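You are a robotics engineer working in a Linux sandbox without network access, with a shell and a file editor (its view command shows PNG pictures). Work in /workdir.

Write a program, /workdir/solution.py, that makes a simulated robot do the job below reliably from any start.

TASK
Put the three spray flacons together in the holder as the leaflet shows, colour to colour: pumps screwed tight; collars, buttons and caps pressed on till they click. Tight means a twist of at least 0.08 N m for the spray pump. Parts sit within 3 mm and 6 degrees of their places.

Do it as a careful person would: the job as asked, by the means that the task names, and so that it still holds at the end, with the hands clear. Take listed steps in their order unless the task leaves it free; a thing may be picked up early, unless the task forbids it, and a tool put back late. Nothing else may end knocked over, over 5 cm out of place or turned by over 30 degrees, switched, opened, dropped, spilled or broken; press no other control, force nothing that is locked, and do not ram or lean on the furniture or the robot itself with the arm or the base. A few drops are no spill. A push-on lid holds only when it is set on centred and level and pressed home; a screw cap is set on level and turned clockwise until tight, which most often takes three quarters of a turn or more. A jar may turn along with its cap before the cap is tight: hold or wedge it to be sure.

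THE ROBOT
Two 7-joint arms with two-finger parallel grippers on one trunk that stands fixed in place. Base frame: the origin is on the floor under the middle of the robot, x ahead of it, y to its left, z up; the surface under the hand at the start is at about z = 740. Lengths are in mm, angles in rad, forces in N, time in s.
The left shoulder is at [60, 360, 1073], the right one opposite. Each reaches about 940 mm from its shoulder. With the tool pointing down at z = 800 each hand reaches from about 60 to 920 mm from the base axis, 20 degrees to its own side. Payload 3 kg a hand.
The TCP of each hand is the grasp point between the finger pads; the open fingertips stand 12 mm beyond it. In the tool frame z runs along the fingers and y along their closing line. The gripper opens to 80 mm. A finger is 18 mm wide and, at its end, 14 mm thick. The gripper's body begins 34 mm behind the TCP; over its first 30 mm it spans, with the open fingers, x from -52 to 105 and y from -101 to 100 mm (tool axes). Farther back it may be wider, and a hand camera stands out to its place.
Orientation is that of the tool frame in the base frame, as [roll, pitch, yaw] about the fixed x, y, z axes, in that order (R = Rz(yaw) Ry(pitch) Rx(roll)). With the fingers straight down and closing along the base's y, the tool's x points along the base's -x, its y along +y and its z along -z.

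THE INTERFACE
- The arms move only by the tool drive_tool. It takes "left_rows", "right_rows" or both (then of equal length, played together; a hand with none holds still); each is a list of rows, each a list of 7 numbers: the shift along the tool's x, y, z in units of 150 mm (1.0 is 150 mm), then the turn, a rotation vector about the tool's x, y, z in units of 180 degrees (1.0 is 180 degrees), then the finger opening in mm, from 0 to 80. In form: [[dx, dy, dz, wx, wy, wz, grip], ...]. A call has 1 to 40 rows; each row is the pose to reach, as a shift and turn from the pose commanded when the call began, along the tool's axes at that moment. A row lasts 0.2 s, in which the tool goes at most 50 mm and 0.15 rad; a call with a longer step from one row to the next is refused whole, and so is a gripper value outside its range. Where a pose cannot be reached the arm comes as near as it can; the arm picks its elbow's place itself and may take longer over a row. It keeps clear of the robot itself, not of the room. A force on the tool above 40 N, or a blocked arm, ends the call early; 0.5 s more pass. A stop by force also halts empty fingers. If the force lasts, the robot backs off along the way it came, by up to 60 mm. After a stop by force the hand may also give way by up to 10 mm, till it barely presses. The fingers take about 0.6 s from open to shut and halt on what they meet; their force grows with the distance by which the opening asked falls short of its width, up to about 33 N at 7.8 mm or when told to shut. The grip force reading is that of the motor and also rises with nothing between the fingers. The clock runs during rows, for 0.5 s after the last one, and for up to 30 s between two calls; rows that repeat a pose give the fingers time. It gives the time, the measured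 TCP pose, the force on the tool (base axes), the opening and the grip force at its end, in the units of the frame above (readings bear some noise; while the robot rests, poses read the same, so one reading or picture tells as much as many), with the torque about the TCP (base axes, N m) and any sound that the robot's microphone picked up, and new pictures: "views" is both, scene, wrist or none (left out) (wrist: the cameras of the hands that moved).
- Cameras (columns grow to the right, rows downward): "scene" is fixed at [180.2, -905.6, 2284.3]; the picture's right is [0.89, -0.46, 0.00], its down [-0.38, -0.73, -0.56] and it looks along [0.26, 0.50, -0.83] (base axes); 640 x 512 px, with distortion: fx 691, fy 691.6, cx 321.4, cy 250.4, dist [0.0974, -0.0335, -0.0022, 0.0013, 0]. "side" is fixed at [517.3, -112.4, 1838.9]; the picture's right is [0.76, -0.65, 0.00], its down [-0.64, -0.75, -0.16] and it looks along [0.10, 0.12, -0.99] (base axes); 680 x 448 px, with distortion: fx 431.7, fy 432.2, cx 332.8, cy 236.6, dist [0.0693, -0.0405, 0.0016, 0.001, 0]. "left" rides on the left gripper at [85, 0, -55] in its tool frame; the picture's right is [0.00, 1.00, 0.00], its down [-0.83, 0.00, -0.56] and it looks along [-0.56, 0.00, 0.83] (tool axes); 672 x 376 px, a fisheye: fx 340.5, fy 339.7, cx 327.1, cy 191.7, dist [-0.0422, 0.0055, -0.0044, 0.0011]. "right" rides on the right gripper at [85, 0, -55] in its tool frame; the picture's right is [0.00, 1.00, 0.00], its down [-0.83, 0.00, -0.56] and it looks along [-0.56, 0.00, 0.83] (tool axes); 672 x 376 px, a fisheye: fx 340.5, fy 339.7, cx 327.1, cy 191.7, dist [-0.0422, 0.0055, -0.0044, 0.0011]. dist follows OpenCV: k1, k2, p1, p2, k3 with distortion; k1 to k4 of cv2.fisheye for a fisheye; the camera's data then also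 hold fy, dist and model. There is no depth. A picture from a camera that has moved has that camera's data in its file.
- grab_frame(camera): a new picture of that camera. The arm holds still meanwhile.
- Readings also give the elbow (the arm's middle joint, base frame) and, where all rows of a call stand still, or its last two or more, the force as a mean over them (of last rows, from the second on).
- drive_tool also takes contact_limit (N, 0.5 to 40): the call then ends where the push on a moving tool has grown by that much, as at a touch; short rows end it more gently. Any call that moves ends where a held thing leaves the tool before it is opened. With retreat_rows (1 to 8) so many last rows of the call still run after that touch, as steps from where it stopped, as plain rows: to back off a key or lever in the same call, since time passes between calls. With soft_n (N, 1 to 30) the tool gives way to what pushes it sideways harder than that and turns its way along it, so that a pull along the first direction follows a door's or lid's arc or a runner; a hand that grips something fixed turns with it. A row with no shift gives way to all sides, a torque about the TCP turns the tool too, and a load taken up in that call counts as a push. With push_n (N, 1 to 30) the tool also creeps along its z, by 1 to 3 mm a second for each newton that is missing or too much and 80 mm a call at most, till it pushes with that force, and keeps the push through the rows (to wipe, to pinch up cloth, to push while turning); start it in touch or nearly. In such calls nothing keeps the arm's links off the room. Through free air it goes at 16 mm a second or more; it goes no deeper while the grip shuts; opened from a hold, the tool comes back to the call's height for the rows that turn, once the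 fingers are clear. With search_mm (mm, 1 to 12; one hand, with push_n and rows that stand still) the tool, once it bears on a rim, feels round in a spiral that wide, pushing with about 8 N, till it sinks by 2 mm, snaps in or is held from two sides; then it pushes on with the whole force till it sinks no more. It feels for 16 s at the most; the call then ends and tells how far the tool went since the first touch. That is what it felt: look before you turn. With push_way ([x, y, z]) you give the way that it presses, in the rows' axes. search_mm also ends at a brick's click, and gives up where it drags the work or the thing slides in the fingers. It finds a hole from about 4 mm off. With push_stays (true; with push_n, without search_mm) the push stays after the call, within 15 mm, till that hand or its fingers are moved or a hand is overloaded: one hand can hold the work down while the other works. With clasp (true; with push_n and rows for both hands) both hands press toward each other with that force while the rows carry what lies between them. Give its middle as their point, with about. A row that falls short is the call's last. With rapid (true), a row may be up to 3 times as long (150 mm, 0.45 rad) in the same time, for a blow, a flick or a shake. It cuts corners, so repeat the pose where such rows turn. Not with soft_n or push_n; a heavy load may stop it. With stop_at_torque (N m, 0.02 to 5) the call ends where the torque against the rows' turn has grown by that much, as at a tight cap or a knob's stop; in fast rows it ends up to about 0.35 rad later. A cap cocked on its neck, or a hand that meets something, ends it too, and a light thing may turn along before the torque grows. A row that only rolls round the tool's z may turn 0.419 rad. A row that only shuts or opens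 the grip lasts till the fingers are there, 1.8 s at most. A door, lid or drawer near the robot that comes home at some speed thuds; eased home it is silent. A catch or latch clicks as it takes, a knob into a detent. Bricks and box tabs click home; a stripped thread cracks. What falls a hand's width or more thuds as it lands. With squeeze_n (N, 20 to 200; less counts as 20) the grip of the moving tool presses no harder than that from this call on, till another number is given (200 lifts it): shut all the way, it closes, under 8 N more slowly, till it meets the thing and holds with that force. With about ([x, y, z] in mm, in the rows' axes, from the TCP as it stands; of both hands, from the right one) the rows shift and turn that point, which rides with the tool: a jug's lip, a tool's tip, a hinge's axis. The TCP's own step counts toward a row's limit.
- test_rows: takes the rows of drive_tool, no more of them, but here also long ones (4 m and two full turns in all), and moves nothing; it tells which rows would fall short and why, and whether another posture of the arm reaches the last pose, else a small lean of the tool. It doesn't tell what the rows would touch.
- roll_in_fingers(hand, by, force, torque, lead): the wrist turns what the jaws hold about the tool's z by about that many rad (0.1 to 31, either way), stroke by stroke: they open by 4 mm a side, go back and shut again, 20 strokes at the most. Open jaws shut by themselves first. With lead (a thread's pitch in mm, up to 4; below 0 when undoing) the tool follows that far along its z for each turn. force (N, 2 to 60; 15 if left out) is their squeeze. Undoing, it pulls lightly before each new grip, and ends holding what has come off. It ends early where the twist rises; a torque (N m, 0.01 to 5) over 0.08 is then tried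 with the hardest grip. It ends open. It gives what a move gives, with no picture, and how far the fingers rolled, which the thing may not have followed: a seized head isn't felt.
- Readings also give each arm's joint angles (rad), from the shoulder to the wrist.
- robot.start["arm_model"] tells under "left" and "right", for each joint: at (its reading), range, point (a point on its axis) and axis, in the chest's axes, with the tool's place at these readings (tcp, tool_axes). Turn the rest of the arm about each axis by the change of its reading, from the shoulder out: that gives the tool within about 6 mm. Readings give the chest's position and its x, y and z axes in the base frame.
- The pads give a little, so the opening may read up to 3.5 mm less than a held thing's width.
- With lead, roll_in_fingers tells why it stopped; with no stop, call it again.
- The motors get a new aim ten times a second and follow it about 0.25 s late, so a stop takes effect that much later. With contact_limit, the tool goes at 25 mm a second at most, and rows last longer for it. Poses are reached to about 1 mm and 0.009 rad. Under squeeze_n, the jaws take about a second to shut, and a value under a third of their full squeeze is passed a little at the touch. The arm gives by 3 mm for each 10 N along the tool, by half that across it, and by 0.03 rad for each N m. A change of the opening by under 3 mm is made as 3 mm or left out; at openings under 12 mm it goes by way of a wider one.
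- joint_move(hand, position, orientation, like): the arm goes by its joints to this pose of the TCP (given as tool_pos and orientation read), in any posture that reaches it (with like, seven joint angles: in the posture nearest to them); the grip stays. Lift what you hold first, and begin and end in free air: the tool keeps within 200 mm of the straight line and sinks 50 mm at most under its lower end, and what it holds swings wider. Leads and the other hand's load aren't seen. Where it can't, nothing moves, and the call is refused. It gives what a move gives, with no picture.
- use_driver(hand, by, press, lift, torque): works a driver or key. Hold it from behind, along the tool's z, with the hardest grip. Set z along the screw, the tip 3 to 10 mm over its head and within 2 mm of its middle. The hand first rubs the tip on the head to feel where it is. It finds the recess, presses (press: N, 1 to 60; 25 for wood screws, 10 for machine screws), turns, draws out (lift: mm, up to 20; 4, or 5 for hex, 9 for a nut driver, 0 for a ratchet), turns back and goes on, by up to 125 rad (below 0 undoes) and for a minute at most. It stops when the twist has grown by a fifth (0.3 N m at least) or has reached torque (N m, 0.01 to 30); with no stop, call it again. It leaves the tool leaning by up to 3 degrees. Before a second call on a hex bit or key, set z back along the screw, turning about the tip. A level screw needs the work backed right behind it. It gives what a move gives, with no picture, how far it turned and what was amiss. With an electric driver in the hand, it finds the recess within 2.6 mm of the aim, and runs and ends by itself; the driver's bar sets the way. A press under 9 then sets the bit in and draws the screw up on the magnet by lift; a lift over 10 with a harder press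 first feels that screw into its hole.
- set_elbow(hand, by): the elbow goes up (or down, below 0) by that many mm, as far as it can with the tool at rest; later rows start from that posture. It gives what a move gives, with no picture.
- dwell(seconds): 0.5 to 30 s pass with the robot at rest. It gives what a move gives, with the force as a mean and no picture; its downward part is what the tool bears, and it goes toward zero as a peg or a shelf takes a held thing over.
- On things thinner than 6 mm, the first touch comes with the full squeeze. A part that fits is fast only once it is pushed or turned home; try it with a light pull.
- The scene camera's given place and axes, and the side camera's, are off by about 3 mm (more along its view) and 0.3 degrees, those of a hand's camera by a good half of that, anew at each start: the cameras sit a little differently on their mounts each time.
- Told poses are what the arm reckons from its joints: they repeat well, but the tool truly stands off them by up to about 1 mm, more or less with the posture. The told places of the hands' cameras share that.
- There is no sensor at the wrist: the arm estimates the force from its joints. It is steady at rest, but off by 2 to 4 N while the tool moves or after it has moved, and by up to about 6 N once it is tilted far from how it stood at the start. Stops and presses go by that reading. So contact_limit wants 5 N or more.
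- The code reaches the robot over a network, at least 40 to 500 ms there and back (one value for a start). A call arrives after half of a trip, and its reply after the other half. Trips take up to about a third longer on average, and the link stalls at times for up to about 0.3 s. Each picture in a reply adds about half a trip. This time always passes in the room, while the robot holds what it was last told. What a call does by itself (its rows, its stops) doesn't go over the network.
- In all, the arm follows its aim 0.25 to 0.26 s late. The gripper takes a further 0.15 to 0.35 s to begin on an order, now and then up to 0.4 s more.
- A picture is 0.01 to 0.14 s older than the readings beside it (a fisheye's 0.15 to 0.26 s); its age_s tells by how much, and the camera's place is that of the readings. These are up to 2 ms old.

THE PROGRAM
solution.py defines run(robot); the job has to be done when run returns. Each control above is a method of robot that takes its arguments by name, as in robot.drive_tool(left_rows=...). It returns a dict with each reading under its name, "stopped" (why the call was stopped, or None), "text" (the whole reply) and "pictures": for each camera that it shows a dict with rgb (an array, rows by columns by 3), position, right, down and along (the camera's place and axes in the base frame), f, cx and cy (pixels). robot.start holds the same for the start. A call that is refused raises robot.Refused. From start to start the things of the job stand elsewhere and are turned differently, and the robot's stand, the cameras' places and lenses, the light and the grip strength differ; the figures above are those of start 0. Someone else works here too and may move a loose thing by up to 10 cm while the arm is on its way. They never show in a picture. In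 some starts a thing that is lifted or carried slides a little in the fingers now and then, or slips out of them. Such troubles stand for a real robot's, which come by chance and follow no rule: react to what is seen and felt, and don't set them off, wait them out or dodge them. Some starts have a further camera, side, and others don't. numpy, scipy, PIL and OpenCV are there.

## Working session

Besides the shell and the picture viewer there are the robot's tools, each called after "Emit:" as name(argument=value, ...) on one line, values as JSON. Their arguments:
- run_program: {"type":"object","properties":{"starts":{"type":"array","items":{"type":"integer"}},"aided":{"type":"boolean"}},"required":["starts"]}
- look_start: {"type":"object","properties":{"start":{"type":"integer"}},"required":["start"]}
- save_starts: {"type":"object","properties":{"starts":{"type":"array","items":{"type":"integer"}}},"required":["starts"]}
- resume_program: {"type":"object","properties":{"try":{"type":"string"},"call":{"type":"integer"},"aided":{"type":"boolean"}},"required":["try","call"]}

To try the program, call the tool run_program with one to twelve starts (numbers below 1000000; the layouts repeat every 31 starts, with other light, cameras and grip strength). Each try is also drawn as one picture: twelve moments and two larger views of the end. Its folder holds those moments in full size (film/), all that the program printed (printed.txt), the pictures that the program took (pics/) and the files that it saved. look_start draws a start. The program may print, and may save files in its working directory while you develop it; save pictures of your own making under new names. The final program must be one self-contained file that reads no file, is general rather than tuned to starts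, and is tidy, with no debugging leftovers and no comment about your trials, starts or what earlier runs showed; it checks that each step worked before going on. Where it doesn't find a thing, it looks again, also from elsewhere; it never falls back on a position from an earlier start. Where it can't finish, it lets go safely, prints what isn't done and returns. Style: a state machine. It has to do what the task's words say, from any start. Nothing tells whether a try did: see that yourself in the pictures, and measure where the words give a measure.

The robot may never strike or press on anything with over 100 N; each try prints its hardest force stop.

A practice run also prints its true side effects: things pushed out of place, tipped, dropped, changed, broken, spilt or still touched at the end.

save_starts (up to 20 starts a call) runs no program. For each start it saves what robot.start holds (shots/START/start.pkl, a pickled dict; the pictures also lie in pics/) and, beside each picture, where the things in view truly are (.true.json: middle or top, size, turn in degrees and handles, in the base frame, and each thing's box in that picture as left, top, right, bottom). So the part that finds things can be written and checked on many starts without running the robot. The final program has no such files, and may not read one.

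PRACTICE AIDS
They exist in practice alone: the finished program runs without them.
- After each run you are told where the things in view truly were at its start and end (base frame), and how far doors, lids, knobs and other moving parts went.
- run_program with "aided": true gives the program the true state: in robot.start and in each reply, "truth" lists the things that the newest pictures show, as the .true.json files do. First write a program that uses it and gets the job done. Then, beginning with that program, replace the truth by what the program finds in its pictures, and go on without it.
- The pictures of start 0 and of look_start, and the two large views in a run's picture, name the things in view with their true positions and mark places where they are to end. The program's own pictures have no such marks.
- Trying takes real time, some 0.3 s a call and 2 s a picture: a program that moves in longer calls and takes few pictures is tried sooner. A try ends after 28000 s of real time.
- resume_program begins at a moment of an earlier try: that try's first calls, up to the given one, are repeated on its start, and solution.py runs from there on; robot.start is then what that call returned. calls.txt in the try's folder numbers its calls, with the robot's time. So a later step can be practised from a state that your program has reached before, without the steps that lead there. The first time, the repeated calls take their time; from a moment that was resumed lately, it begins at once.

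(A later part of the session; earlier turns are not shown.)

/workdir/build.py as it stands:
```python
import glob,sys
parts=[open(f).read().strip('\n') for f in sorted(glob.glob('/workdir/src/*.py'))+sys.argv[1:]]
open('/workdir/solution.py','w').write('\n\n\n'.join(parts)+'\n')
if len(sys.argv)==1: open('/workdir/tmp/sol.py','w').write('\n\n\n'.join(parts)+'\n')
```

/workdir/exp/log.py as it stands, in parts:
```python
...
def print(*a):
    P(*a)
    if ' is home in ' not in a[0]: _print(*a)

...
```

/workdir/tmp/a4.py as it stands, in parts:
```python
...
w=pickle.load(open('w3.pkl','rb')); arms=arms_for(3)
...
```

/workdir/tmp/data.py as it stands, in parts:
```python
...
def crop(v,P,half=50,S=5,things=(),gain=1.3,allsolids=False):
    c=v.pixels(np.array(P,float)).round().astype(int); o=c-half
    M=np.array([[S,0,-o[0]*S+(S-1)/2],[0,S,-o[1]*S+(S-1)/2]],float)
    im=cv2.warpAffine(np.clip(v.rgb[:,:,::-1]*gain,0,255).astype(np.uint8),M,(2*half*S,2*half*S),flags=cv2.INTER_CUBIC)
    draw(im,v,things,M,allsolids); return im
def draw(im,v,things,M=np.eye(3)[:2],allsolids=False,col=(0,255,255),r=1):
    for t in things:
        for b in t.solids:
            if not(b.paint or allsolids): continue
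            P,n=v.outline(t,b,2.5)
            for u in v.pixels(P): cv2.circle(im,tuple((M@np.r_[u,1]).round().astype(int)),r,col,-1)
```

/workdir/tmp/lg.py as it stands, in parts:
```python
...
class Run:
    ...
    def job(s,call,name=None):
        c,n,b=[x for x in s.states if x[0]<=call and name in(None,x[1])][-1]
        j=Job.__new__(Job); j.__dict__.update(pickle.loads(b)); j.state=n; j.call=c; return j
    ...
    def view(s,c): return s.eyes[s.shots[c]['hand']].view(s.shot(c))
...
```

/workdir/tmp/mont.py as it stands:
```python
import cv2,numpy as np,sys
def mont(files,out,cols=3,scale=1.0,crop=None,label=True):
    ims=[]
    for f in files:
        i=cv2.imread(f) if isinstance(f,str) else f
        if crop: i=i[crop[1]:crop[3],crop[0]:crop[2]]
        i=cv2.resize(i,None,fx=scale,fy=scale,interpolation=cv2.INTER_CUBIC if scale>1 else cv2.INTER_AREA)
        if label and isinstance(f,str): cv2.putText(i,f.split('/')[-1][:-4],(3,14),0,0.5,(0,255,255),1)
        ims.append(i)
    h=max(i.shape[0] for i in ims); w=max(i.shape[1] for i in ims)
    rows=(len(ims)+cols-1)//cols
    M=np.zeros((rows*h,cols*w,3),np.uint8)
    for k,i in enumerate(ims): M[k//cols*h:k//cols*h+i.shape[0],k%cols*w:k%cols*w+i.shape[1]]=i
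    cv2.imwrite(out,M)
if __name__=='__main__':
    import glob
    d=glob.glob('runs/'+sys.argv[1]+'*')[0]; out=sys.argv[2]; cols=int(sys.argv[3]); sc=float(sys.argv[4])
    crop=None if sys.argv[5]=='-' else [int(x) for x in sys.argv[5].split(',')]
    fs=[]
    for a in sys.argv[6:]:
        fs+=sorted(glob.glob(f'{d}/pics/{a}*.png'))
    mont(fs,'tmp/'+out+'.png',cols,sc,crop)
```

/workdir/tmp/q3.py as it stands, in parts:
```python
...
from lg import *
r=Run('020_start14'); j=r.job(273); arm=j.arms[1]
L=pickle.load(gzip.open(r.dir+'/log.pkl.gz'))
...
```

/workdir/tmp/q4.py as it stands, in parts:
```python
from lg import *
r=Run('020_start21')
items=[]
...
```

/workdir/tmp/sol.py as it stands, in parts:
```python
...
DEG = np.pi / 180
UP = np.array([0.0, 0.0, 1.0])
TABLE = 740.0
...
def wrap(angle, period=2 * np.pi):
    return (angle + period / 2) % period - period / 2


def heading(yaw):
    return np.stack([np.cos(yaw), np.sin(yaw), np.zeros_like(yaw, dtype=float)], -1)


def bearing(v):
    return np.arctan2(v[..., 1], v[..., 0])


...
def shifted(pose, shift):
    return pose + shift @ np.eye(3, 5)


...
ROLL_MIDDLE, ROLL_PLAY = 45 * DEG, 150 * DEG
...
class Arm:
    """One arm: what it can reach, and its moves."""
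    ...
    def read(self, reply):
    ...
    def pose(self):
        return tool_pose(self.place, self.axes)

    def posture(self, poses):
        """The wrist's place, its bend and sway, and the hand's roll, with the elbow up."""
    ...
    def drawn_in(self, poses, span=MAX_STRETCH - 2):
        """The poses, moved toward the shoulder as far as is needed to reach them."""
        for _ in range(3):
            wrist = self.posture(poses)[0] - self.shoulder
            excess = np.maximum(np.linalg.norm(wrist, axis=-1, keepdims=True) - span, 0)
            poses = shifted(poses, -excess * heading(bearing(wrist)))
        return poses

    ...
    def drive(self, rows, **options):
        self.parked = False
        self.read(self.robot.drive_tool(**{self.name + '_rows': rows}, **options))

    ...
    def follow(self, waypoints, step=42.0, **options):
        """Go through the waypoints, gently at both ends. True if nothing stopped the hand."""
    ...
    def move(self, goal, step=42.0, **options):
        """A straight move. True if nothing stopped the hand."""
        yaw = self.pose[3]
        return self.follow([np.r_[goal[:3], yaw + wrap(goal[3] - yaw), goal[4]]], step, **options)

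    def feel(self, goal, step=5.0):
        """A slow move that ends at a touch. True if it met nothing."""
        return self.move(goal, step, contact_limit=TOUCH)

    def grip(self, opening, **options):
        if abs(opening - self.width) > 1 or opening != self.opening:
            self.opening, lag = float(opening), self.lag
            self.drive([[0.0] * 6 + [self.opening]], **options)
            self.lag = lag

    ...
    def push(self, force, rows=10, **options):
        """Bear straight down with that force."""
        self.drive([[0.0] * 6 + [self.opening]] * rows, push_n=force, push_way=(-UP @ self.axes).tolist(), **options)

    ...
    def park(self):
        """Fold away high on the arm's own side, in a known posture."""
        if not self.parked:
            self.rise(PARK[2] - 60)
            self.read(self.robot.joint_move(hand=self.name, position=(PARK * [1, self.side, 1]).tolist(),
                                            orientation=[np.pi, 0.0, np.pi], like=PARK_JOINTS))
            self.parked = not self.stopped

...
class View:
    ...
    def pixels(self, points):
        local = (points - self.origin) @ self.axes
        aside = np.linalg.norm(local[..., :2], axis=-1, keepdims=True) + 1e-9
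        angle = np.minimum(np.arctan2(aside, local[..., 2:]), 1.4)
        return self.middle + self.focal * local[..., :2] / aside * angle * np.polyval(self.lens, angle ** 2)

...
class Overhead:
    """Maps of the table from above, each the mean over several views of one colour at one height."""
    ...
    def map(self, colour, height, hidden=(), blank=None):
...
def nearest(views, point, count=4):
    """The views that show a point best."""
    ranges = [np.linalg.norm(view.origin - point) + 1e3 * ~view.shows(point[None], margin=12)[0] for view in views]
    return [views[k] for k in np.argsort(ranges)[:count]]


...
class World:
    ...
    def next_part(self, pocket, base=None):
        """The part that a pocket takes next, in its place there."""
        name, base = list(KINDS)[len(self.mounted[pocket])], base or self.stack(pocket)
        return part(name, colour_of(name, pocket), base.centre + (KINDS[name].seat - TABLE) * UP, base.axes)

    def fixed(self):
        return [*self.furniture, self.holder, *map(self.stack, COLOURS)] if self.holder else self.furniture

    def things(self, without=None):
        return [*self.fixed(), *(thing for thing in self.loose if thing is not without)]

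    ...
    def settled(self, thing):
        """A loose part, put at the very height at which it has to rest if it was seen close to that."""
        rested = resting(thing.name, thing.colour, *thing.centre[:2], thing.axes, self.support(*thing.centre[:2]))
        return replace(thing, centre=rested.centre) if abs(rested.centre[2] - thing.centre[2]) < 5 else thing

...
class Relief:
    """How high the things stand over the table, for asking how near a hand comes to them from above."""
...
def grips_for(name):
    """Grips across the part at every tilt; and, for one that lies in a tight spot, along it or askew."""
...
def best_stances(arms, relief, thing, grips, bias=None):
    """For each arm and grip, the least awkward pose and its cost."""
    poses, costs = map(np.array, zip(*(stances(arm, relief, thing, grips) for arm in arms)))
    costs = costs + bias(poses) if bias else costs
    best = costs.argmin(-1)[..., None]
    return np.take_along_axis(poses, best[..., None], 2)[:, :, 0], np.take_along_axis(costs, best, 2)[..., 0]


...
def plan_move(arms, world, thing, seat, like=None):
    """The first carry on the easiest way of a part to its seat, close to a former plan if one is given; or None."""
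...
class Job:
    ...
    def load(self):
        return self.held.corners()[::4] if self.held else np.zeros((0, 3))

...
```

View /workdir/tmp/o.png

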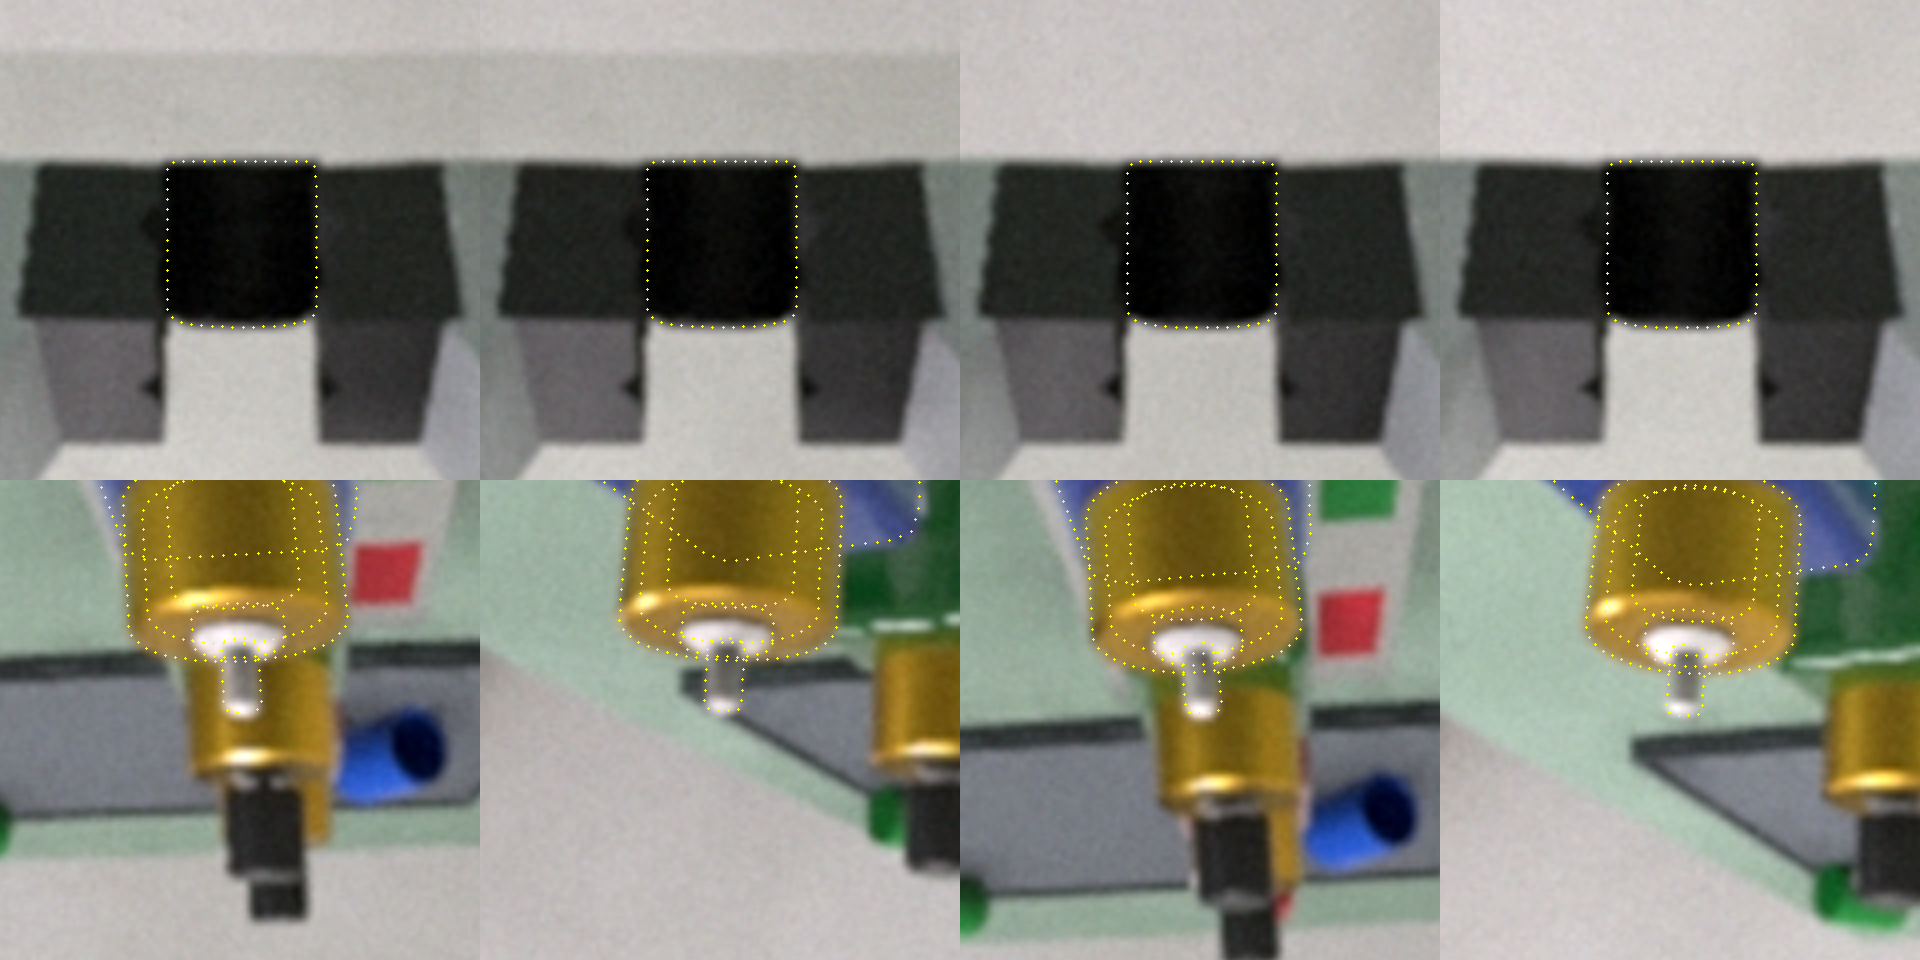

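```bash
cd /workdir/tmp && cat > q6.py <<'E'
from lg import *
ims=[]
for run,call,name,near in (('020_start12',10**5,'cap',(949,-340)),('020_start21',10**5,'collar',(910,-159)),('020_start21',10**5,'collar',(699,-188)),('020_start28',10**5,'button',(915,-138)),('020_start28',10**5,'button',(531,-237)),('020_start14',10**5,'collar',(723,-107))):
    r=Run(run); j=r.job(call); w=j.world
    t=min([t for t in w.loose if t.name==name],key=lambda t:np.linalg.norm(t.centre[:2]-near))
    print(run,t,t.centre,t.axis,t.certainty,[(f.name,f.centre[:2].round(),np.degrees(bearing(f.axes[:,0])).round()) for f in w.furniture+[w.holder]])
    cs=[c for c in r.shots if r.shots[c]['state']=='survey'][-8:]
    v=nearest([r.view(c) for c in cs],t.centre)[0]
    im=crop(v,t.centre,100,3,[t]); M=np.array([[3,0,0],[0,3,0]],float); o=v.pixels(t.centre).round()-100; M[:,2]=-o*3+1
    draw(im,v,[replace(f,solids=f.solids[:1]) for f in w.furniture],M,True,(255,0,255)); ims.append(im)
cv2.imwrite('o.png',np.vstack([np.hstack(ims[:3]),np.hstack(ims[3:])]))
E
python q6.py; cat a4.py
```

```text
020_start12 green cap [ 950.17 -342.02  753.8 ] [-0.38  0.93 -0.01] 0.08688335056434376 [('leaflet', array([998.,  60.]), np.float64(8.0)), ('tray', array([ 752., -328.]), np.float64(-0.0)), ('tray', array([773., 324.]), np.float64(17.0)), ('rack', array([845., 348.]), np.float64(108.0)), ('holder', array([718., -54.]), np.float64(-113.0))]
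020_start21 gold collar [ 910.26 -160.87  746.24] [0. 0. 1.] 0.17117889123370345 [('leaflet', array([960., 165.]), np.float64(-8.0)), ('tray', array([ 753., -227.]), np.float64(-0.0)), ('tray', array([760., 410.]), np.float64(-6.0)), ('rack', array([835., 402.]), np.float64(84.0)), ('holder', array([778.,  50.]), np.float64(38.0))]
020_start21 gold collar [ 700.08 -187.29  754.37] [-0. -0. -1.] 0.33345479435420855 [('leaflet', array([960., 165.]), np.float64(-8.0)), ('tray', array([ 753., -227.]), np.float64(-0.0)), ('tray', array([760., 410.]), np.float64(-6.0)), ('rack', array([835., 402.]), np.float64(84.0)), ('holder', array([778.,  50.]), np.float64(38.0))]
020_start28 black button [ 914.25 -139.34  746.73] [0. 0. 1.] 0.1076717175682283 [('leaflet', array([928., 178.]), np.float64(0.0)), ('tray', array([ 688., -170.]), np.float64(3.0)), ('tray', array([736., 440.]), np.float64(6.0)), ('rack', array([810., 450.]), np.float64(96.0)), ('holder', array([750., 126.]), np.float64(142.0))]
020_start28 black button [ 530.89 -237.76  746.43] [0.97 0.22 0.02] 0.0044906421438646715 [('leaflet', array([928., 178.]), np.float64(0.0)), ('tray', array([ 688., -170.]), np.float64(3.0)), ('tray', array([736., 440.]), np.float64(6.0)), ('rack', array([810., 450.]), np.float64(96.0)), ('holder', array([750., 126.]), np.float64(142.0))]
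020_start14 gold collar [ 724.55 -107.46  747.49] [-0. -0. -1.] 0.2683270081741609 [('leaflet', array([908.,  80.]), np.float64(-2.0)), ('tray', array([ 690., -319.]), np.float64(-3.0)), ('tray', array([732., 316.]), np.float64(5.0)), ('rack', array([808., 325.]), np.float64(94.0)), ('holder', array([756., -42.]), np.float64(-179.0))]
from lg import *
from plansim import arms_for
def why(arms,w,t,seat):
    rel,g=Relief(w.things(t)),grips_for(t.name)
    _,pc=best_stances(arms,rel,t,g); _,ec=best_stances(arms,rel,seat,g)
    print(t,t.centre,t.axis,'picks',np.isfinite(pc).sum(1),pc.min(1),'+grip',(pc+g.costs).min(1),'ends',np.isfinite(ec).sum(1),'benches',len(benches(w,t)))
    _,pc=best_stances(arms,Relief(w.things(t)[:1]+w.things(t)[3:]),t,g); print('   no trays',np.isfinite(pc).sum(1),pc.min(1))
    for tr in w.furniture[1:3]: print('   tray-local',tr.local(t.centre),t.axis@tr.axes)
r=Run('019'); j=r.job(790,'finish'); w=j.world
for t in w.loose: why(j.arms,w,t,replace(w.next_part('green' if t.name=='cap' else 'red')))
w=pickle.load(open('w3.pkl','rb')); arms=arms_for(3)
for p in COLOURS: w.mounted[p]=['flacon','pump','collar']
w.loose=[t for t in w.loose if t.name in('button','cap')]
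for t in w.loose:
    if t.name=='button': why(arms,w,t,w.next_part('red'))
```

View /workdir/tmp/o.png

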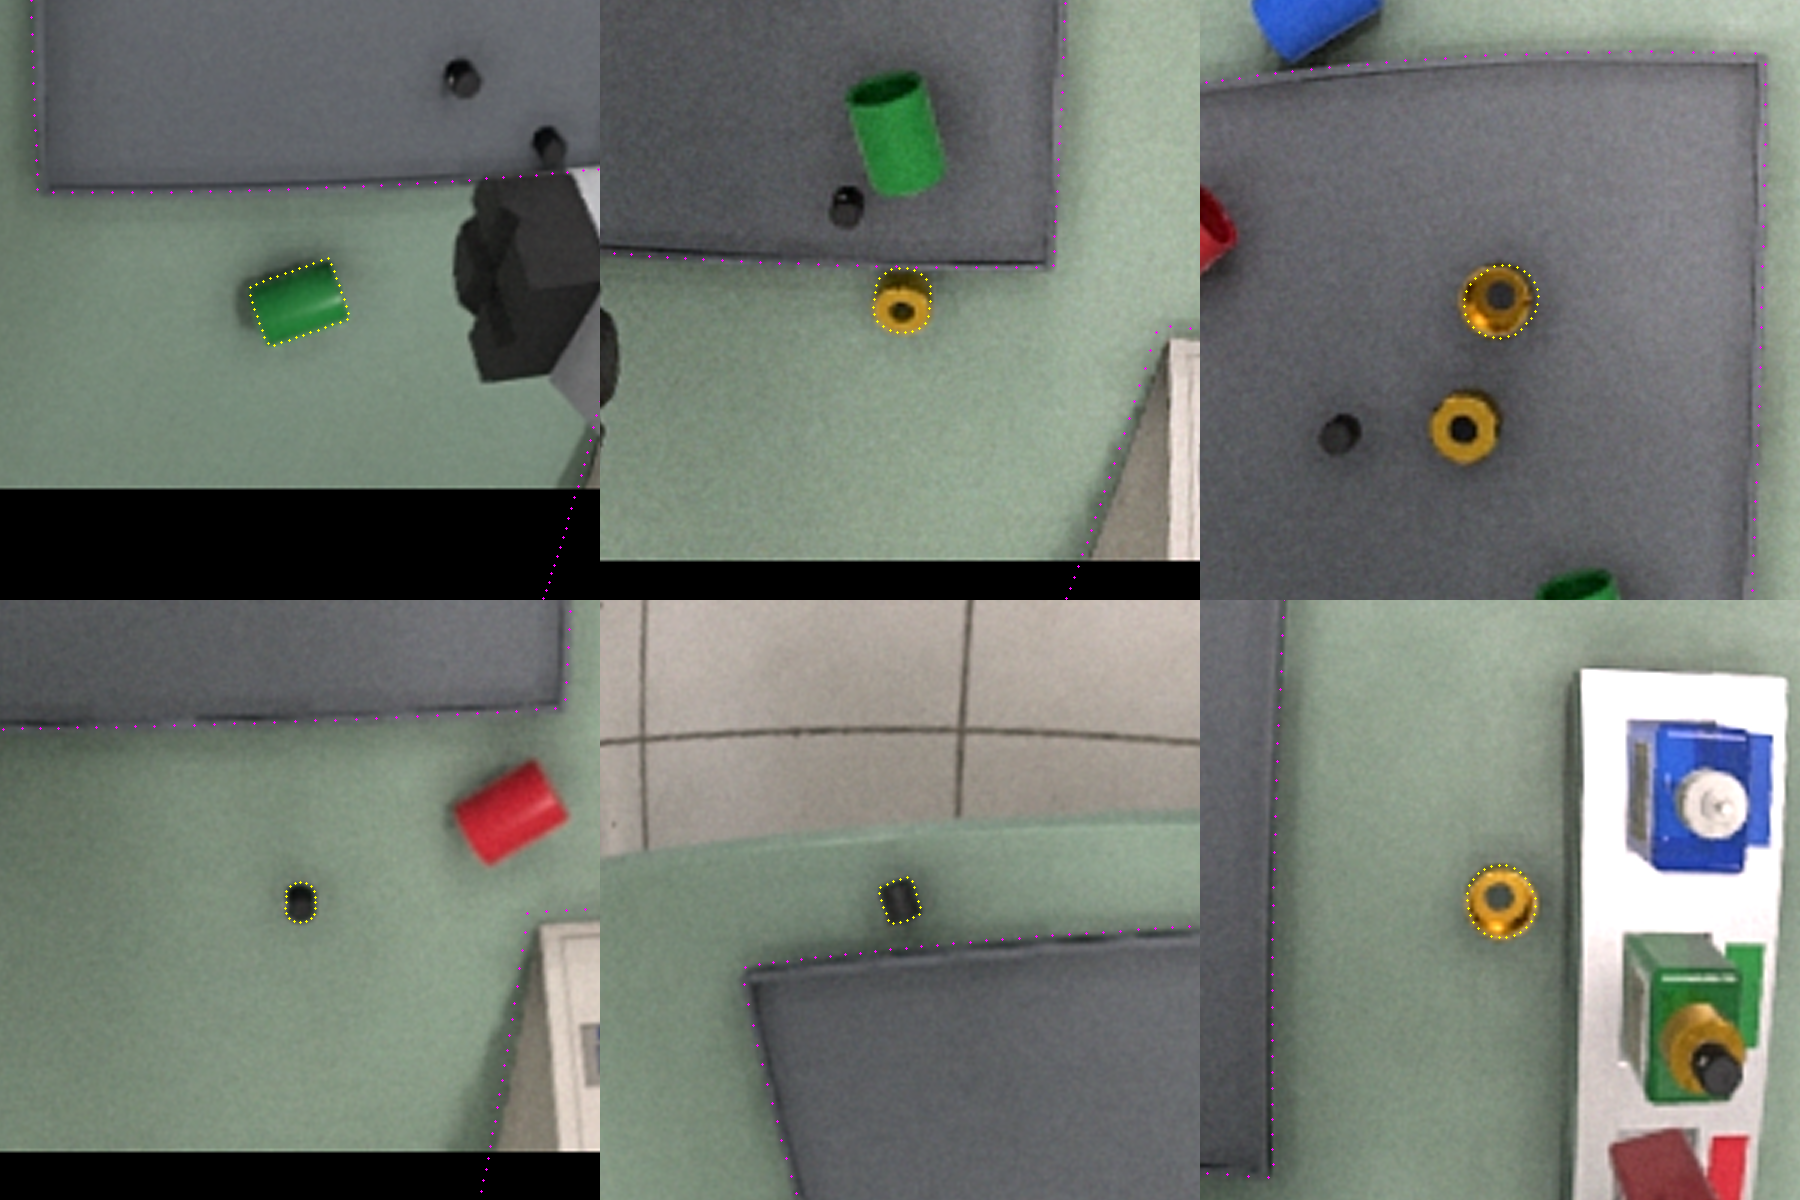

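```bash
cd /workdir/tmp && cat > q7.py <<'E'
from lg import *
import sol
cases=[]
for run,call,name,near,pocket in (('020_start12',10**5,'cap',(949,-340),'green'),('020_start21',10**5,'collar',(910,-159),'blue'),('020_start21',10**5,'collar',(699,-188),'blue'),('020_start28',10**5,'button',(915,-138),'green'),('020_start28',10**5,'button',(531,-237),'green'),('020_start14',10**5,'collar',(723,-107),'blue')):
    r=Run(run); j=r.job(call); w=j.world
    t=min([t for t in w.loose if t.name==name],key=lambda t:np.linalg.norm(t.centre[:2]-near))
    cases.append((j.arms,w,t,w.next_part(pocket)))
pickle.dump(cases,open('cases.pkl','wb'))
def picks(arms,things,t):
    g=grips_for(t.name); p,pc=best_stances(arms,Relief(things),t,g); tot=pc+g.costs; k=np.unravel_index(tot.argmin(),tot.shape)
    return '%s %.1f %s %s'%(np.isfinite(pc).sum(1),tot.min(),np.degrees(p[k][3:]).round(),g.places[k[1]])
for arms,w,t,seat in cases:
    s=w.settled(t); m=plan_move(arms,w,t,seat)
    print(t,t.centre,t.axis,'plan',m and (m.cost,m.final))
    print('   all',picks(arms,w.things(t),s)); print('   only far things',picks(arms,[w.furniture[-1]],s)); 
    print('   no trays',picks(arms,w.things(t)[:1]+w.things(t)[3:],s)); print('   no leaflet',picks(arms,w.things(t)[1:],s)); print('   no loose',picks(arms,w.fixed(),s))
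E
python q7.py
```

```text
green cap [ 950.17 -342.02  753.8 ] [-0.38  0.93 -0.01] plan None
   all [0 0] inf [0. 0.] [ -6.   0. -19.]
   only far things [0 0] inf [0. 0.] [ -6.   0. -19.]
   no trays [0 0] inf [0. 0.] [ -6.   0. -19.]
   no leaflet [0 0] inf [0. 0.] [ -6.   0. -19.]
   no loose [0 0] inf [0. 0.] [ -6.   0. -19.]
gold collar [ 910.26 -160.87  746.24] [0. 0. 1.] plan None
   all [0 0] inf [0. 0.] [-6.  0. -8.]
   only far things [ 0 13] 3.9 [-177.  -36.] [3.  0.  9.6]
   no trays [0 0] inf [0. 0.] [-6.  0. -8.]
   no leaflet [0 0] inf [0. 0.] [-6.  0. -8.]
   no loose [0 9] 4.1 [-177.  -36.] [3.  0.  9.6]
gold collar [ 700.08 -187.29  754.37] [-0. -0. -1.] plan None
   all [ 50 130] 0.0 [10.  0.] [ 0.   0.  -6.4]
   only far things [269 487] 0.0 [10.  0.] [ 0.   0.  -6.4]
   no trays [263 472] 0.0 [10.  0.] [ 0.   0.  -6.4]
   no leaflet [ 50 130] 0.0 [10.  0.] [ 0.   0.  -6.4]
   no loose [ 50 130] 0.0 [10.  0.] [ 0.   0.  -6.4]
black button [ 914.25 -139.34  746.73] [0. 0. 1.] plan None
   all [0 0] inf [0. 0.] [-6.    0.   -6.75]
   only far things [0 0] inf [0. 0.] [-6.    0.   -6.75]
   no trays [0 0] inf [0. 0.] [-6.    0.   -6.75]
   no leaflet [0 0] inf [0. 0.] [-6.    0.   -6.75]
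   no loose [0 0] inf [0. 0.] [-6.    0.   -6.75]
black button [ 530.89 -237.76  746.43] [0.97 0.22 0.02] plan (np.float64(7.579377984693638), np.True_)
   all [268 222] 1.6 [-167.   -1.] [ 6.4   0.   -1.35]
   only far things [1002  582] 1.6 [-167.   -1.] [ 6.4   0.   -1.35]
   no trays [1002  582] 1.6 [-167.   -1.] [ 6.4   0.   -1.35]
   no leaflet [268 222] 1.6 [-167.   -1.] [ 6.4   0.   -1.35]
   no loose [268 222] 1.6 [-167.   -1.] [ 6.4   0.   -1.35]
gold collar [ 724.55 -107.46  747.49] [-0. -0. -1.] plan None
   all [ 0 31] 1.7 [-265.   24.] [ 0.  0. -8.]
   only far things [ 92 130] 0.0 [20.  0.] [ 0.   0.  -6.4]
   no trays [ 0 40] 1.4 [-265.   30.] [ 0.  0. -8.]
   no leaflet [ 0 31] 1.7 [-265.   24.] [ 0.  0. -8.]
   no loose [ 0 31] 1.7 [-265.   24.] [ 0.  0. -8.]
```

```bash
cd /workdir && cat > exp/e9.py <<'E'
np.set_printoptions(precision=1, suppress=True, linewidth=220)
def run(robot):
    L, R = Arm(robot, 'left'), Arm(robot, 'right')
    L.park(); R.park()
    def tell(s): print(s, R.place, 'F', R.force, 'w', R.width, (R.stopped or '')[-60:])
    def still(n=3, up=0.0, **o): R.drive([[0, 0, -up / 150, 0, 0, 0, R.opening]] * n, **o)
    spot = np.array([700, -520, 800, 0, 0.])
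    R.move(shifted(spot, 100 * UP)); R.grip(10); R.move(spot)
    def press():
        R.lag = np.zeros(3); R.move(shifted(spot, -30 * UP)); R.move(shifted(spot, -30 * UP)); R.feel(shifted(spot, -52 * UP), step=2.5); tell('felt')
        R.push(7, rows=3); R.push(20, soft_n=3); tell('pushed')
    press(); R.read(robot.dwell(seconds=1)); tell('A dwell'); still(); tell('A still'); still(up=1); tell('A up1'); still(up=20); tell('A up20')
    press(); R.grip(20); tell('B grip'); still(up=1); tell('B up1'); still(up=20); tell('B up20'); R.grip(10)
    press(); R.push(1, rows=4); tell('C push1'); R.grip(20); tell('C grip'); still(up=1); tell('C up1'); still(up=20); tell('C up20'); R.grip(10)
    press(); still(up=15); tell('D up15'); R.grip(20); tell('D grip'); still(up=20); tell('D up20')
    R.move(np.array([780, -520, 860, -10 * DEG, 30 * DEG]))
    out = heading(np.array(-12 * DEG))
    for yaw, tilt in ((0, 30), (0, 40), (0, 48), (22, 30), (45, 30)):
        R.move(np.r_[R.shoulder[:2] + 800 * out[:2], 830, (yaw - 12) * DEG, tilt * DEG])
        for span in (705, 712, 716, 719, 722):
            p = R.drawn_in(np.r_[R.shoulder[:2] + 930 * out[:2], 830, (yaw - 12) * DEG, tilt * DEG], span)
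            R.move(p, step=15)
            print(yaw, tilt, span, 'r %.0f' % np.linalg.norm(p[:2] - R.shoulder[:2]), 'miss', p[:3] - R.place, np.degrees(p[3:] - R.pose[3:]), 'j', np.round(R.joints, 2).tolist(), 'F', R.force, (R.stopped or '')[-50:])
    R.move(np.r_[R.shoulder[:2] + 780 * out[:2], 880, -12 * DEG, 20 * DEG]); R.park()
    R.move(np.r_[R.shoulder[:2] + 600 * out[:2], 900, 70 * DEG, 0]); R.move(np.r_[R.shoulder[:2] + 700 * out[:2], 880, 165 * DEG, -10 * DEG])
    for yaw, tilt in ((180, -30), (180, -40), (180, -47), (200, -42), (158, -42)):
        R.follow([np.r_[R.shoulder[:2] + 800 * out[:2], 830, R.pose[3] + wrap((yaw - 12) * DEG - R.pose[3]), tilt * DEG]])
        for span in (705, 712, 716, 719):
            p = R.drawn_in(np.r_[R.shoulder[:2] + 930 * out[:2], 830, (yaw - 12) * DEG, tilt * DEG], span)
            R.move(p, step=15)
            print(yaw, tilt, span, 'r %.0f' % np.linalg.norm(p[:2] - R.shoulder[:2]), 'miss', p[:3] - R.place, np.degrees(wrap(p[3:] - R.pose[3:])), 'j', np.round(R.joints, 2).tolist(), 'roll %.0f' % np.degrees(R.posture(p)[3] - ROLL_MIDDLE), 'F', R.force, (R.stopped or '')[-50:])
E
python build.py exp/e9.py; python - <<'E'
import json,glob
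th={}
for f in glob.glob('/workdir/shots/12/pics/*.true.json'):
    for t in json.load(open(f))['things']: th[(t['name'],tuple(t['centre']))]=t
print([(k) for k in th if k[1][1]<-150])
E
```

```text
[('gold collar', (702.0, -222.0, 754.0)), ('black push button', (838.0, -281.0, 753.0)), ('red flacon cap', (747.0, -290.0, 761.0)), ('gold collar', (767.0, -437.0, 754.0)), ('black push button', (733.0, -336.0, 753.0)), ('green flacon cap', (949.0, -340.0, 755.0)), ('gold collar', (594.0, -320.0, 748.0)), ('black push button', (873.0, -233.0, 753.0)), ('blue flacon cap', (656.0, -422.0, 761.0))]
```

```bash
cd /workdir && sed -i 's/\[700, -520, 800, 0, 0.\]/[740, -545, 800, 0, 0.]/' exp/e9.py && python build.py exp/e9.py
```

```text
(no output)
```

Emit:
run_program(starts=[12], aided=true)

```text
start 12: the program ran to its end; ended at 196 s after 102 calls; force stops 0; side effects: none; picture: runs/021_start12/film.png
truly, at the start (base frame, mm): flacon holder middle [714.0, -54.0, 753.0], turned -113.0 degrees; red flacon middle [728.0, 255.0, 783.0], turned -82.0 degrees; green flacon middle [797.0, 324.0, 783.0], turned -59.0 degrees; blue flacon middle [762.0, 400.0, 783.0], turned 98.0 degrees; spray pump middle [824.0, 415.0, 790.0], turned -73.0 degrees; gold collar middle [702.0, -222.0, 754.0], turned 149.0 degrees; black push button middle [838.0, -281.0, 753.0], turned -12.0 degrees; red flacon cap middle [747.0, -290.0, 761.0], turned -86.0 degrees; spray pump middle [845.0, 348.0, 790.0], turned -73.0 degrees; gold collar middle [767.0, -437.0, 754.0], turned 153.0 degrees; black push button middle [733.0, -336.0, 753.0], turned -100.0 degrees; green flacon cap middle [949.0, -340.0, 755.0], turned 22.0 degrees; spray pump middle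 [866.0, 282.0, 790.0], turned -73.0 degrees; gold collar middle [594.0, -320.0, 748.0], turned -12.0 degrees; black push button middle [873.0, -233.0, 753.0], turned 119.0 degrees; blue flacon cap middle [656.0, -422.0, 761.0], turned -65.0 degrees
truly, at the end (base frame, mm): flacon holder middle [714.0, -54.0, 753.0], turned -113.0 degrees; red flacon middle [728.0, 255.0, 783.0], turned -82.0 degrees; green flacon middle [797.0, 324.0, 783.0], turned -59.0 degrees; blue flacon middle [762.0, 400.0, 783.0], turned 98.0 degrees; spray pump middle [824.0, 415.0, 790.0], turned -73.0 degrees; gold collar middle [702.0, -222.0, 754.0], turned 149.0 degrees; black push button middle [838.0, -281.0, 753.0], turned -12.0 degrees; red flacon cap middle [747.0, -290.0, 761.0], turned -86.0 degrees; spray pump middle [845.0, 348.0, 790.0], turned -73.0 degrees; gold collar middle [767.0, -437.0, 754.0], turned 153.0 degrees; black push button middle [733.0, -336.0, 753.0], turned -100.0 degrees; green flacon cap middle [949.0, -340.0, 755.0], turned 22.0 degrees; spray pump middle [866.0, 282.0, 790.0], turned -73.0 degrees; gold collar middle [594.0, -320.0, 748.0], turned -12.0 degrees; black push button middle [873.0, -233.0, 753.0], turned 119.0 degrees; blue flacon cap middle [656.0, -422.0, 761.0], turned -65.0 degrees
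-0.   0.1] j [-0.35, 1.27, 0.27, 0.86, -0.4, 0.52, -2.98] roll 135 F [-1.4  2.9  1.3] 
180 -30 712 r 883 miss [0.1 0.4 0.1] [-0.   0.1] j [-0.34, 1.33, 0.28, 0.74, -0.38, 0.58, -3.01] roll 135 F [-2.   2.9  0. ] 
180 -30 716 r 888 miss [-0.3 -0.5  0.2] [-0.1 -0.4] j [-0.32, 1.4, 0.29, 0.61, -0.37, 0.64, -3.04] roll 135 F [-1.1  2.5 -0.3] 
180 -30 719 r 891 miss [-0.2  0.   0.4] [-0.1  0.2] j [-0.3, 1.46, 0.28, 0.51, -0.35, 0.68, -3.06] roll 135 F [-0.4  2.1  0.1] 
180 -40 705 r 891 miss [0.2 0.1 0.3] [0.2 0.2] j [-0.35, 1.32, 0.25, 0.85, -0.46, 0.3, -2.91] roll 135 F [-1.1  3.3 -1.4] 
180 -40 712 r 898 miss [ 0.4 -0.7  0.1] [-0.3 -0. ] j [-0.34, 1.38, 0.27, 0.74, -0.45, 0.36, -2.95] roll 135 F [-1.5  2.7  0.2] 
180 -40 716 r 902 miss [-0.1  0.5 -0.2] [0.2 0.1] j [-0.33, 1.44, 0.28, 0.63, -0.43, 0.4, -2.98] roll 135 F [-1.2  2.7  2.2] 
180 -40 719 r 905 miss [ 0.5 -0.2  0. ] [-0.  -0.2] j [-0.3, 1.51, 0.3, 0.49, -0.4, 0.47, -3.03] roll 135 F [-2.   2.7  0.9] 
180 -47 705 r 897 miss [0.2 0.7 0.3] [ 0.  -0.1] j [-0.34, 1.36, 0.2, 0.83, -0.49, 0.15, -2.85] roll 135 F [-2.8  3.1  0.8] 
180 -47 712 r 904 miss [-0.  -0.4  0.6] [-0.1 -0. ] j [-0.33, 1.42, 0.23, 0.72, -0.48, 0.21, -2.9] roll 135 F [-0.9  2.6  0.5] 
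180 -47 716 r 908 miss [ 0.3  0.3 -0.1] [0.  0.1] j [-0.32, 1.47, 0.26, 0.63, -0.46, 0.24, -2.94] roll 135 F [-1.3  1.9 -0.4] 
180 -47 719 r 911 miss [0.5 0.9 1.3] [-0.3 -0.3] j [-0.29, 1.56, 0.26, 0.46, -0.38, 0.32, -3.03] roll 135 F [-2.6  2.6  0.2] 
200 -42 705 r 883 miss [-0.3 -0.3  0.6] [ 0.1 -0.3] j [-0.61, 1.43, 0.76, 0.89, -0.69, 0.37, -3.4] roll -176 F [-1.4  1.7  1.1] 
200 -42 712 r 892 miss [ 0.1 -0.5  0.1] [ 0.1 -0. ] j [-0.58, 1.48, 0.79, 0.78, -0.67, 0.41, -3.45] roll -179 F [-1.7  3.1  0.2] 
200 -42 716 r 898 miss [-0.  -0.3  0.7] [ 0. -0.] j [-0.53, 1.52, 0.81, 0.67, -0.64, 0.45, -3.49] roll 179 F [-1.5  2.8  2.1] 
200 -42 719 r 902 miss [-0.1  0.3  0.3] [-0.4  0.2] j [-0.48, 1.58, 0.82, 0.53, -0.61, 0.5, -3.56] roll 176 F [-1.5  3.3  1.2] 
158 -42 705 r 882 miss [-0.1  0.  -0.1] [-0.1  0.1] j [-0.25, 1.26, 0.07, 0.88, -0.82, 0.41, -2.14] roll 82 F [-2.9  2.6 -0.3] 
158 -42 712 r 891 miss [-0.4 -0.4 -0.1] [ 0.5 -0.5] j [-0.25, 1.34, 0.1, 0.75, -0.78, 0.47, -2.2] roll 85 F [-0.7  1.5 -0.3] 
158 -42 716 r 896 miss [0.6 0.1 0.4] [-0.1  0.3] j [-0.25, 1.37, 0.11, 0.69, -0.77, 0.47, -2.23] roll 88 F [-0.1  1.4  0.6] 
158 -42 719 r 901 miss [-0.  -0.4 -0.4] [-0.  -0.2] j [-0.24, 1.46, 0.14, 0.53, -0.72, 0.55, -2.31] roll 91 F [-0.8  2.1  0. ]
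```

```bash
cd /workdir && head -52 runs/021_start12/printed.txt | cut -c1-170
```

```text
felt [ 739.9 -544.9  752.1] F [-0.7  1.6  0.7] w 10.1 ose now lies on the row's line, as far along as the tool got
pushed [ 740.  -545.   752.1] F [-3.6  3.2 20.1] w 10.1 
A dwell [ 740.  -545.   752.1] F [-3.7  2.9 20.1] w 10.1 
A still [ 740.  -545.   752.1] F [-3.7  3.2 19.9] w 10.1 
A up1 [ 739.9 -545.   752.1] F [ 0.4  1.5 17.2] w 10.1 
A up20 [ 736.5 -544.   761.8] F [-0.6  0.8  0.7] w 10.1 
felt [ 740.4 -545.2  752.4] F [-1.2  1.   1.9] w 10.1 ose now lies on the row's line, as far along as the tool got
pushed [ 740.4 -545.3  752.3] F [-2.   1.4 18.9] w 10.1 
B grip [ 740.4 -545.4  752.3] F [-0.6  0.9  1.3] w 20.3 
B up1 [ 740.4 -545.4  752.3] F [ 0.4  0.7 16. ] w 19.9 
B up20 [ 737.8 -544.9  761.6] F [-2.2 -0.2  0.2] w 20.3 
felt [ 739.8 -544.7  752.2] F [-0.8 -0.4  0.2] w 10.1 ose now lies on the row's line, as far along as the tool got
pushed [ 739.9 -544.9  752.2] F [-0.8 -0.9 18. ] w 10.1 
C push1 [ 736.2 -543.9  752.4] F [1.8 1.2 2.5] w 10.1 
C grip [ 736.3 -543.5  752.4] F [0.1 0.7 5. ] w 19.9 
C up1 [ 735.7 -544.4  752.4] F [0.6 1.4 2.5] w 20.3 
C up20 [ 736.2 -543.9  772.2] F [-2.   1.7 -0.2] w 20.3 
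felt [ 740.3 -545.2  752.4] F [-0.9  0.3  1.9] w 10.1 ose now lies on the row's line, as far along as the tool got
pushed [ 740.4 -545.4  752.3] F [-1.8  0.1 19.3] w 10.1 
D up15 [ 737.4 -544.6  756.1] F [-2.1  0.6  0.1] w 10.1 
D grip [ 737.5 -544.6  756.2] F [-2.   0.7  0. ] w 20.3 
D up20 [ 737.8 -544.8  776. ] F [-1.4  2.4 -0.3] w 20.3 
0 30 705 r 876 miss [0.4 0.2 0. ] [-0.1 -0.1] j [-0.19, 1.25, -0.03, 0.87, 0.04, 0.5, -0.02] F [-1.3  2.4  1.6] 
0 30 712 r 883 miss [-0.   0.5  0.1] [-0.1 -0.1] j [-0.2, 1.31, -0.03, 0.76, 0.04, 0.55, -0.02] F [-2.7  3.1  0.8] 
0 30 716 r 888 miss [ 0.   0.3 -0.2] [ 0.4 -0. ] j [-0.19, 1.36, -0.04, 0.66, 0.04, 0.6, -0.0] F [-1.5  1.6 -0.9] 
0 30 719 r 891 miss [ 0.   0.3 -0.1] [-0.1 -0. ] j [-0.2, 1.44, -0.03, 0.52, 0.04, 0.66, -0.01] F [-2.   1.9  1.7] 
0 30 722 r 894 miss [ 2.9 -0.3 -0.1] [-0.1 -0. ] j [-0.2, 1.44, -0.03, 0.52, 0.04, 0.66, -0.01] F [-2.1  1.7  1.7] 
0 40 705 r 891 miss [ 0.8 -0.2 -0.6] [-0.1 -0.1] j [-0.2, 1.29, -0.02, 0.88, 0.05, 0.27, -0.03] F [-0.5  2.1  2.2] 
0 40 712 r 898 miss [ 0.8 -0.6 -0.3] [-0.2 -0.1] j [-0.2, 1.35, -0.02, 0.77, 0.05, 0.32, -0.03] F [-0.8  2.7  0. ] 
0 40 716 r 902 miss [ 0.  -0.   0.2] [0.3 0. ] j [-0.19, 1.41, -0.04, 0.66, 0.04, 0.38, -0.0] F [-1.8  3.  -0.1] 
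0 40 719 r 905 miss [0.4 0.7 0.6] [-0.   0.1] j [-0.2, 1.48, -0.03, 0.53, 0.04, 0.44, -0.02] F [-1.8  1.8  1.1] 
0 40 722 r 909 miss [ 3.  -1.2 -0.3] [-0.   0.1] j [-0.2, 1.48, -0.03, 0.52, 0.04, 0.44, -0.02] F [-1.9  1.3 -0.7] 
0 48 705 r 897 miss [ 0.1  0.2 -0.4] [0.1 0.1] j [-0.2, 1.34, -0.02, 0.87, 0.06, 0.1, -0.04] F [-2.3  3.6  0.3] 
0 48 712 r 904 miss [0.6 0.1 0.1] [ 0.1 -0.3] j [-0.2, 1.4, -0.02, 0.76, 0.06, 0.14, -0.03] F [-0.8  1.6  1.3] 
0 48 716 r 908 miss [-0.5  0.5 -0.4] [0.1 0.3] j [-0.19, 1.46, -0.04, 0.64, 0.05, 0.21, -0.02] F [-1.7  3.1  1.1] 
0 48 719 r 911 miss [ 0.5 -0.3  0.8] [ 0.2 -0.4] j [-0.2, 1.51, -0.03, 0.55, 0.05, 0.24, -0.02] F [-1.9  3.8  2.3] 
0 48 722 r 914 miss [ 2.7 -0.3 -0.4] [-0.3  0.1] j [-0.21, 1.56, -0.01, 0.45, 0.04, 0.29, -0.03] F [-2.2 -0.6  1.9] 
22 30 705 r 870 miss [ 0.9 -0.3  0.1] [ 0.  -0.1] j [-0.39, 1.25, 0.31, 0.9, -0.08, 0.55, -0.48] F [-2.   1.1  0.8] 
22 30 712 r 877 miss [ 0.3 -0.1  0.3] [ 0.  -0.1] j [-0.37, 1.31, 0.31, 0.78, -0.08, 0.6, -0.48] F [-2.2  1.5  2.2] 
22 30 716 r 882 miss [ 0.4  0.5 -0.3] [0.1 0.2] j [-0.36, 1.37, 0.31, 0.66, -0.07, 0.66, -0.49] F [-1.7  2.4  1. ] 
22 30 719 r 885 miss [ 0.1 -0.3 -0.4] [0.  0.1] j [-0.33, 1.43, 0.3, 0.54, -0.08, 0.71, -0.49] F [-1.9  0.9 -0.3] 
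22 30 722 r 888 miss [ 3.  -0.9  0.5] [ 0.  -0.1] j [-0.34, 1.42, 0.31, 0.56, -0.07, 0.7, -0.49] F [-1.9  2.2  1.2] 
45 30 705 r 851 miss [-0.1 -0.1  0.1] [-0.3 -0. ] j [-0.49, 1.26, 0.47, 0.88, -0.02, 0.73, -0.98] F [-2.7  0.8  0.5] 
45 30 712 r 858 miss [-0.1  0.   0.9] [ 0.2 -0. ] j [-0.46, 1.32, 0.46, 0.77, -0.02, 0.77, -0.97] F [-3.7  1.8  0.7] 
45 30 716 r 863 miss [-0.1  0.1 -0.1] [-0.3  0.4] j [-0.44, 1.36, 0.45, 0.67, -0.03, 0.83, -0.97] F [-1.6  0.9  1.9] 
45 30 719 r 866 miss [ 0.5 -0.1  0.1] [0.2 0. ] j [-0.42, 1.4, 0.46, 0.59, -0.02, 0.85, -0.97] F [-1.3  0.9  1.1] 
45 30 722 r 869 miss [ 1.  -0.2 -0.3] [ 0.2 -0.3] j [-0.39, 1.47, 0.45, 0.46, -0.02, 0.9, -0.97] F [-2.3  1.5  0.3] 
180 -30 705 r 876 miss [0.4 0.7 0.3] [-0.   0.1] j [-0.35, 1.27, 0.27, 0.86, -0.4, 0.52, -2.98] roll 135 F [-1.4  2.9  1.3] 
180 -30 712 r 883 miss [0.1 0.4 0.1] [-0.   0.1] j [-0.34, 1.33, 0.28, 0.74, -0.38, 0.58, -3.01] roll 135 F [-2.   2.9  0. ] 
180 -30 716 r 888 miss [-0.3 -0.5  0.2] [-0.1 -0.4] j [-0.32, 1.4, 0.29, 0.61, -0.37, 0.64, -3.04] roll 135 F [-1.1  2.5 -0.3] 
180 -30 719 r 891 miss [-0.2  0.   0.4] [-0.1  0.2] j [-0.3, 1.46, 0.28, 0.51, -0.35, 0.68, -3.06] roll 135 F [-0.4  2.1  0.1] 
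180 -40 705 r 891 miss [0.2 0.1 0.3] [0.2 0.2] j [-0.35, 1.32, 0.25, 0.85, -0.46, 0.3, -2.91] roll 135 F [-1.1  3.3 -1.4] 
```

```bash
cd /workdir/tmp && cat > q8.py <<'E'
from lg import *
r=Run('020_start22'); cs=sorted(r.shots)[:8]; views=[r.view(c) for c in cs]
o=Overhead(views); grey=o.map('grey',TABLE+6,blank=0.5)
green = cv2.morphologyEx(np.uint8(grey < 0.3), cv2.MORPH_OPEN, np.ones((5, 5), np.uint8))
rim = cv2.convexHull(max(cv2.findContours(green, cv2.RETR_EXTERNAL, cv2.CHAIN_APPROX_SIMPLE)[0], key=cv2.contourArea))
table = cv2.fillConvexPoly(np.zeros_like(green), rim, 1) > 0
top=np.hstack([np.uint8(255*grey),np.uint8(255*grey*table*.7+70*table)])
pics=np.hstack([np.clip(v.rgb[:,:,::-1],0,255).astype(np.uint8) for v in (views[1],views[2])])[:,:top.shape[1]]
pics2=np.hstack([np.clip(v.rgb[:,:,::-1],0,255).astype(np.uint8) for v in (views[5],views[6])])[:,:top.shape[1]]
cv2.imwrite('o.png',np.vstack([cv2.cvtColor(top,cv2.COLOR_GRAY2BGR),pics,pics2])); print([e.gains for e in r.eyes.values()])
E
python q8.py
```

```text
[array([1.01, 0.96, 1.02], dtype=float32), array([1.03, 0.96, 1.01], dtype=float32)]
```

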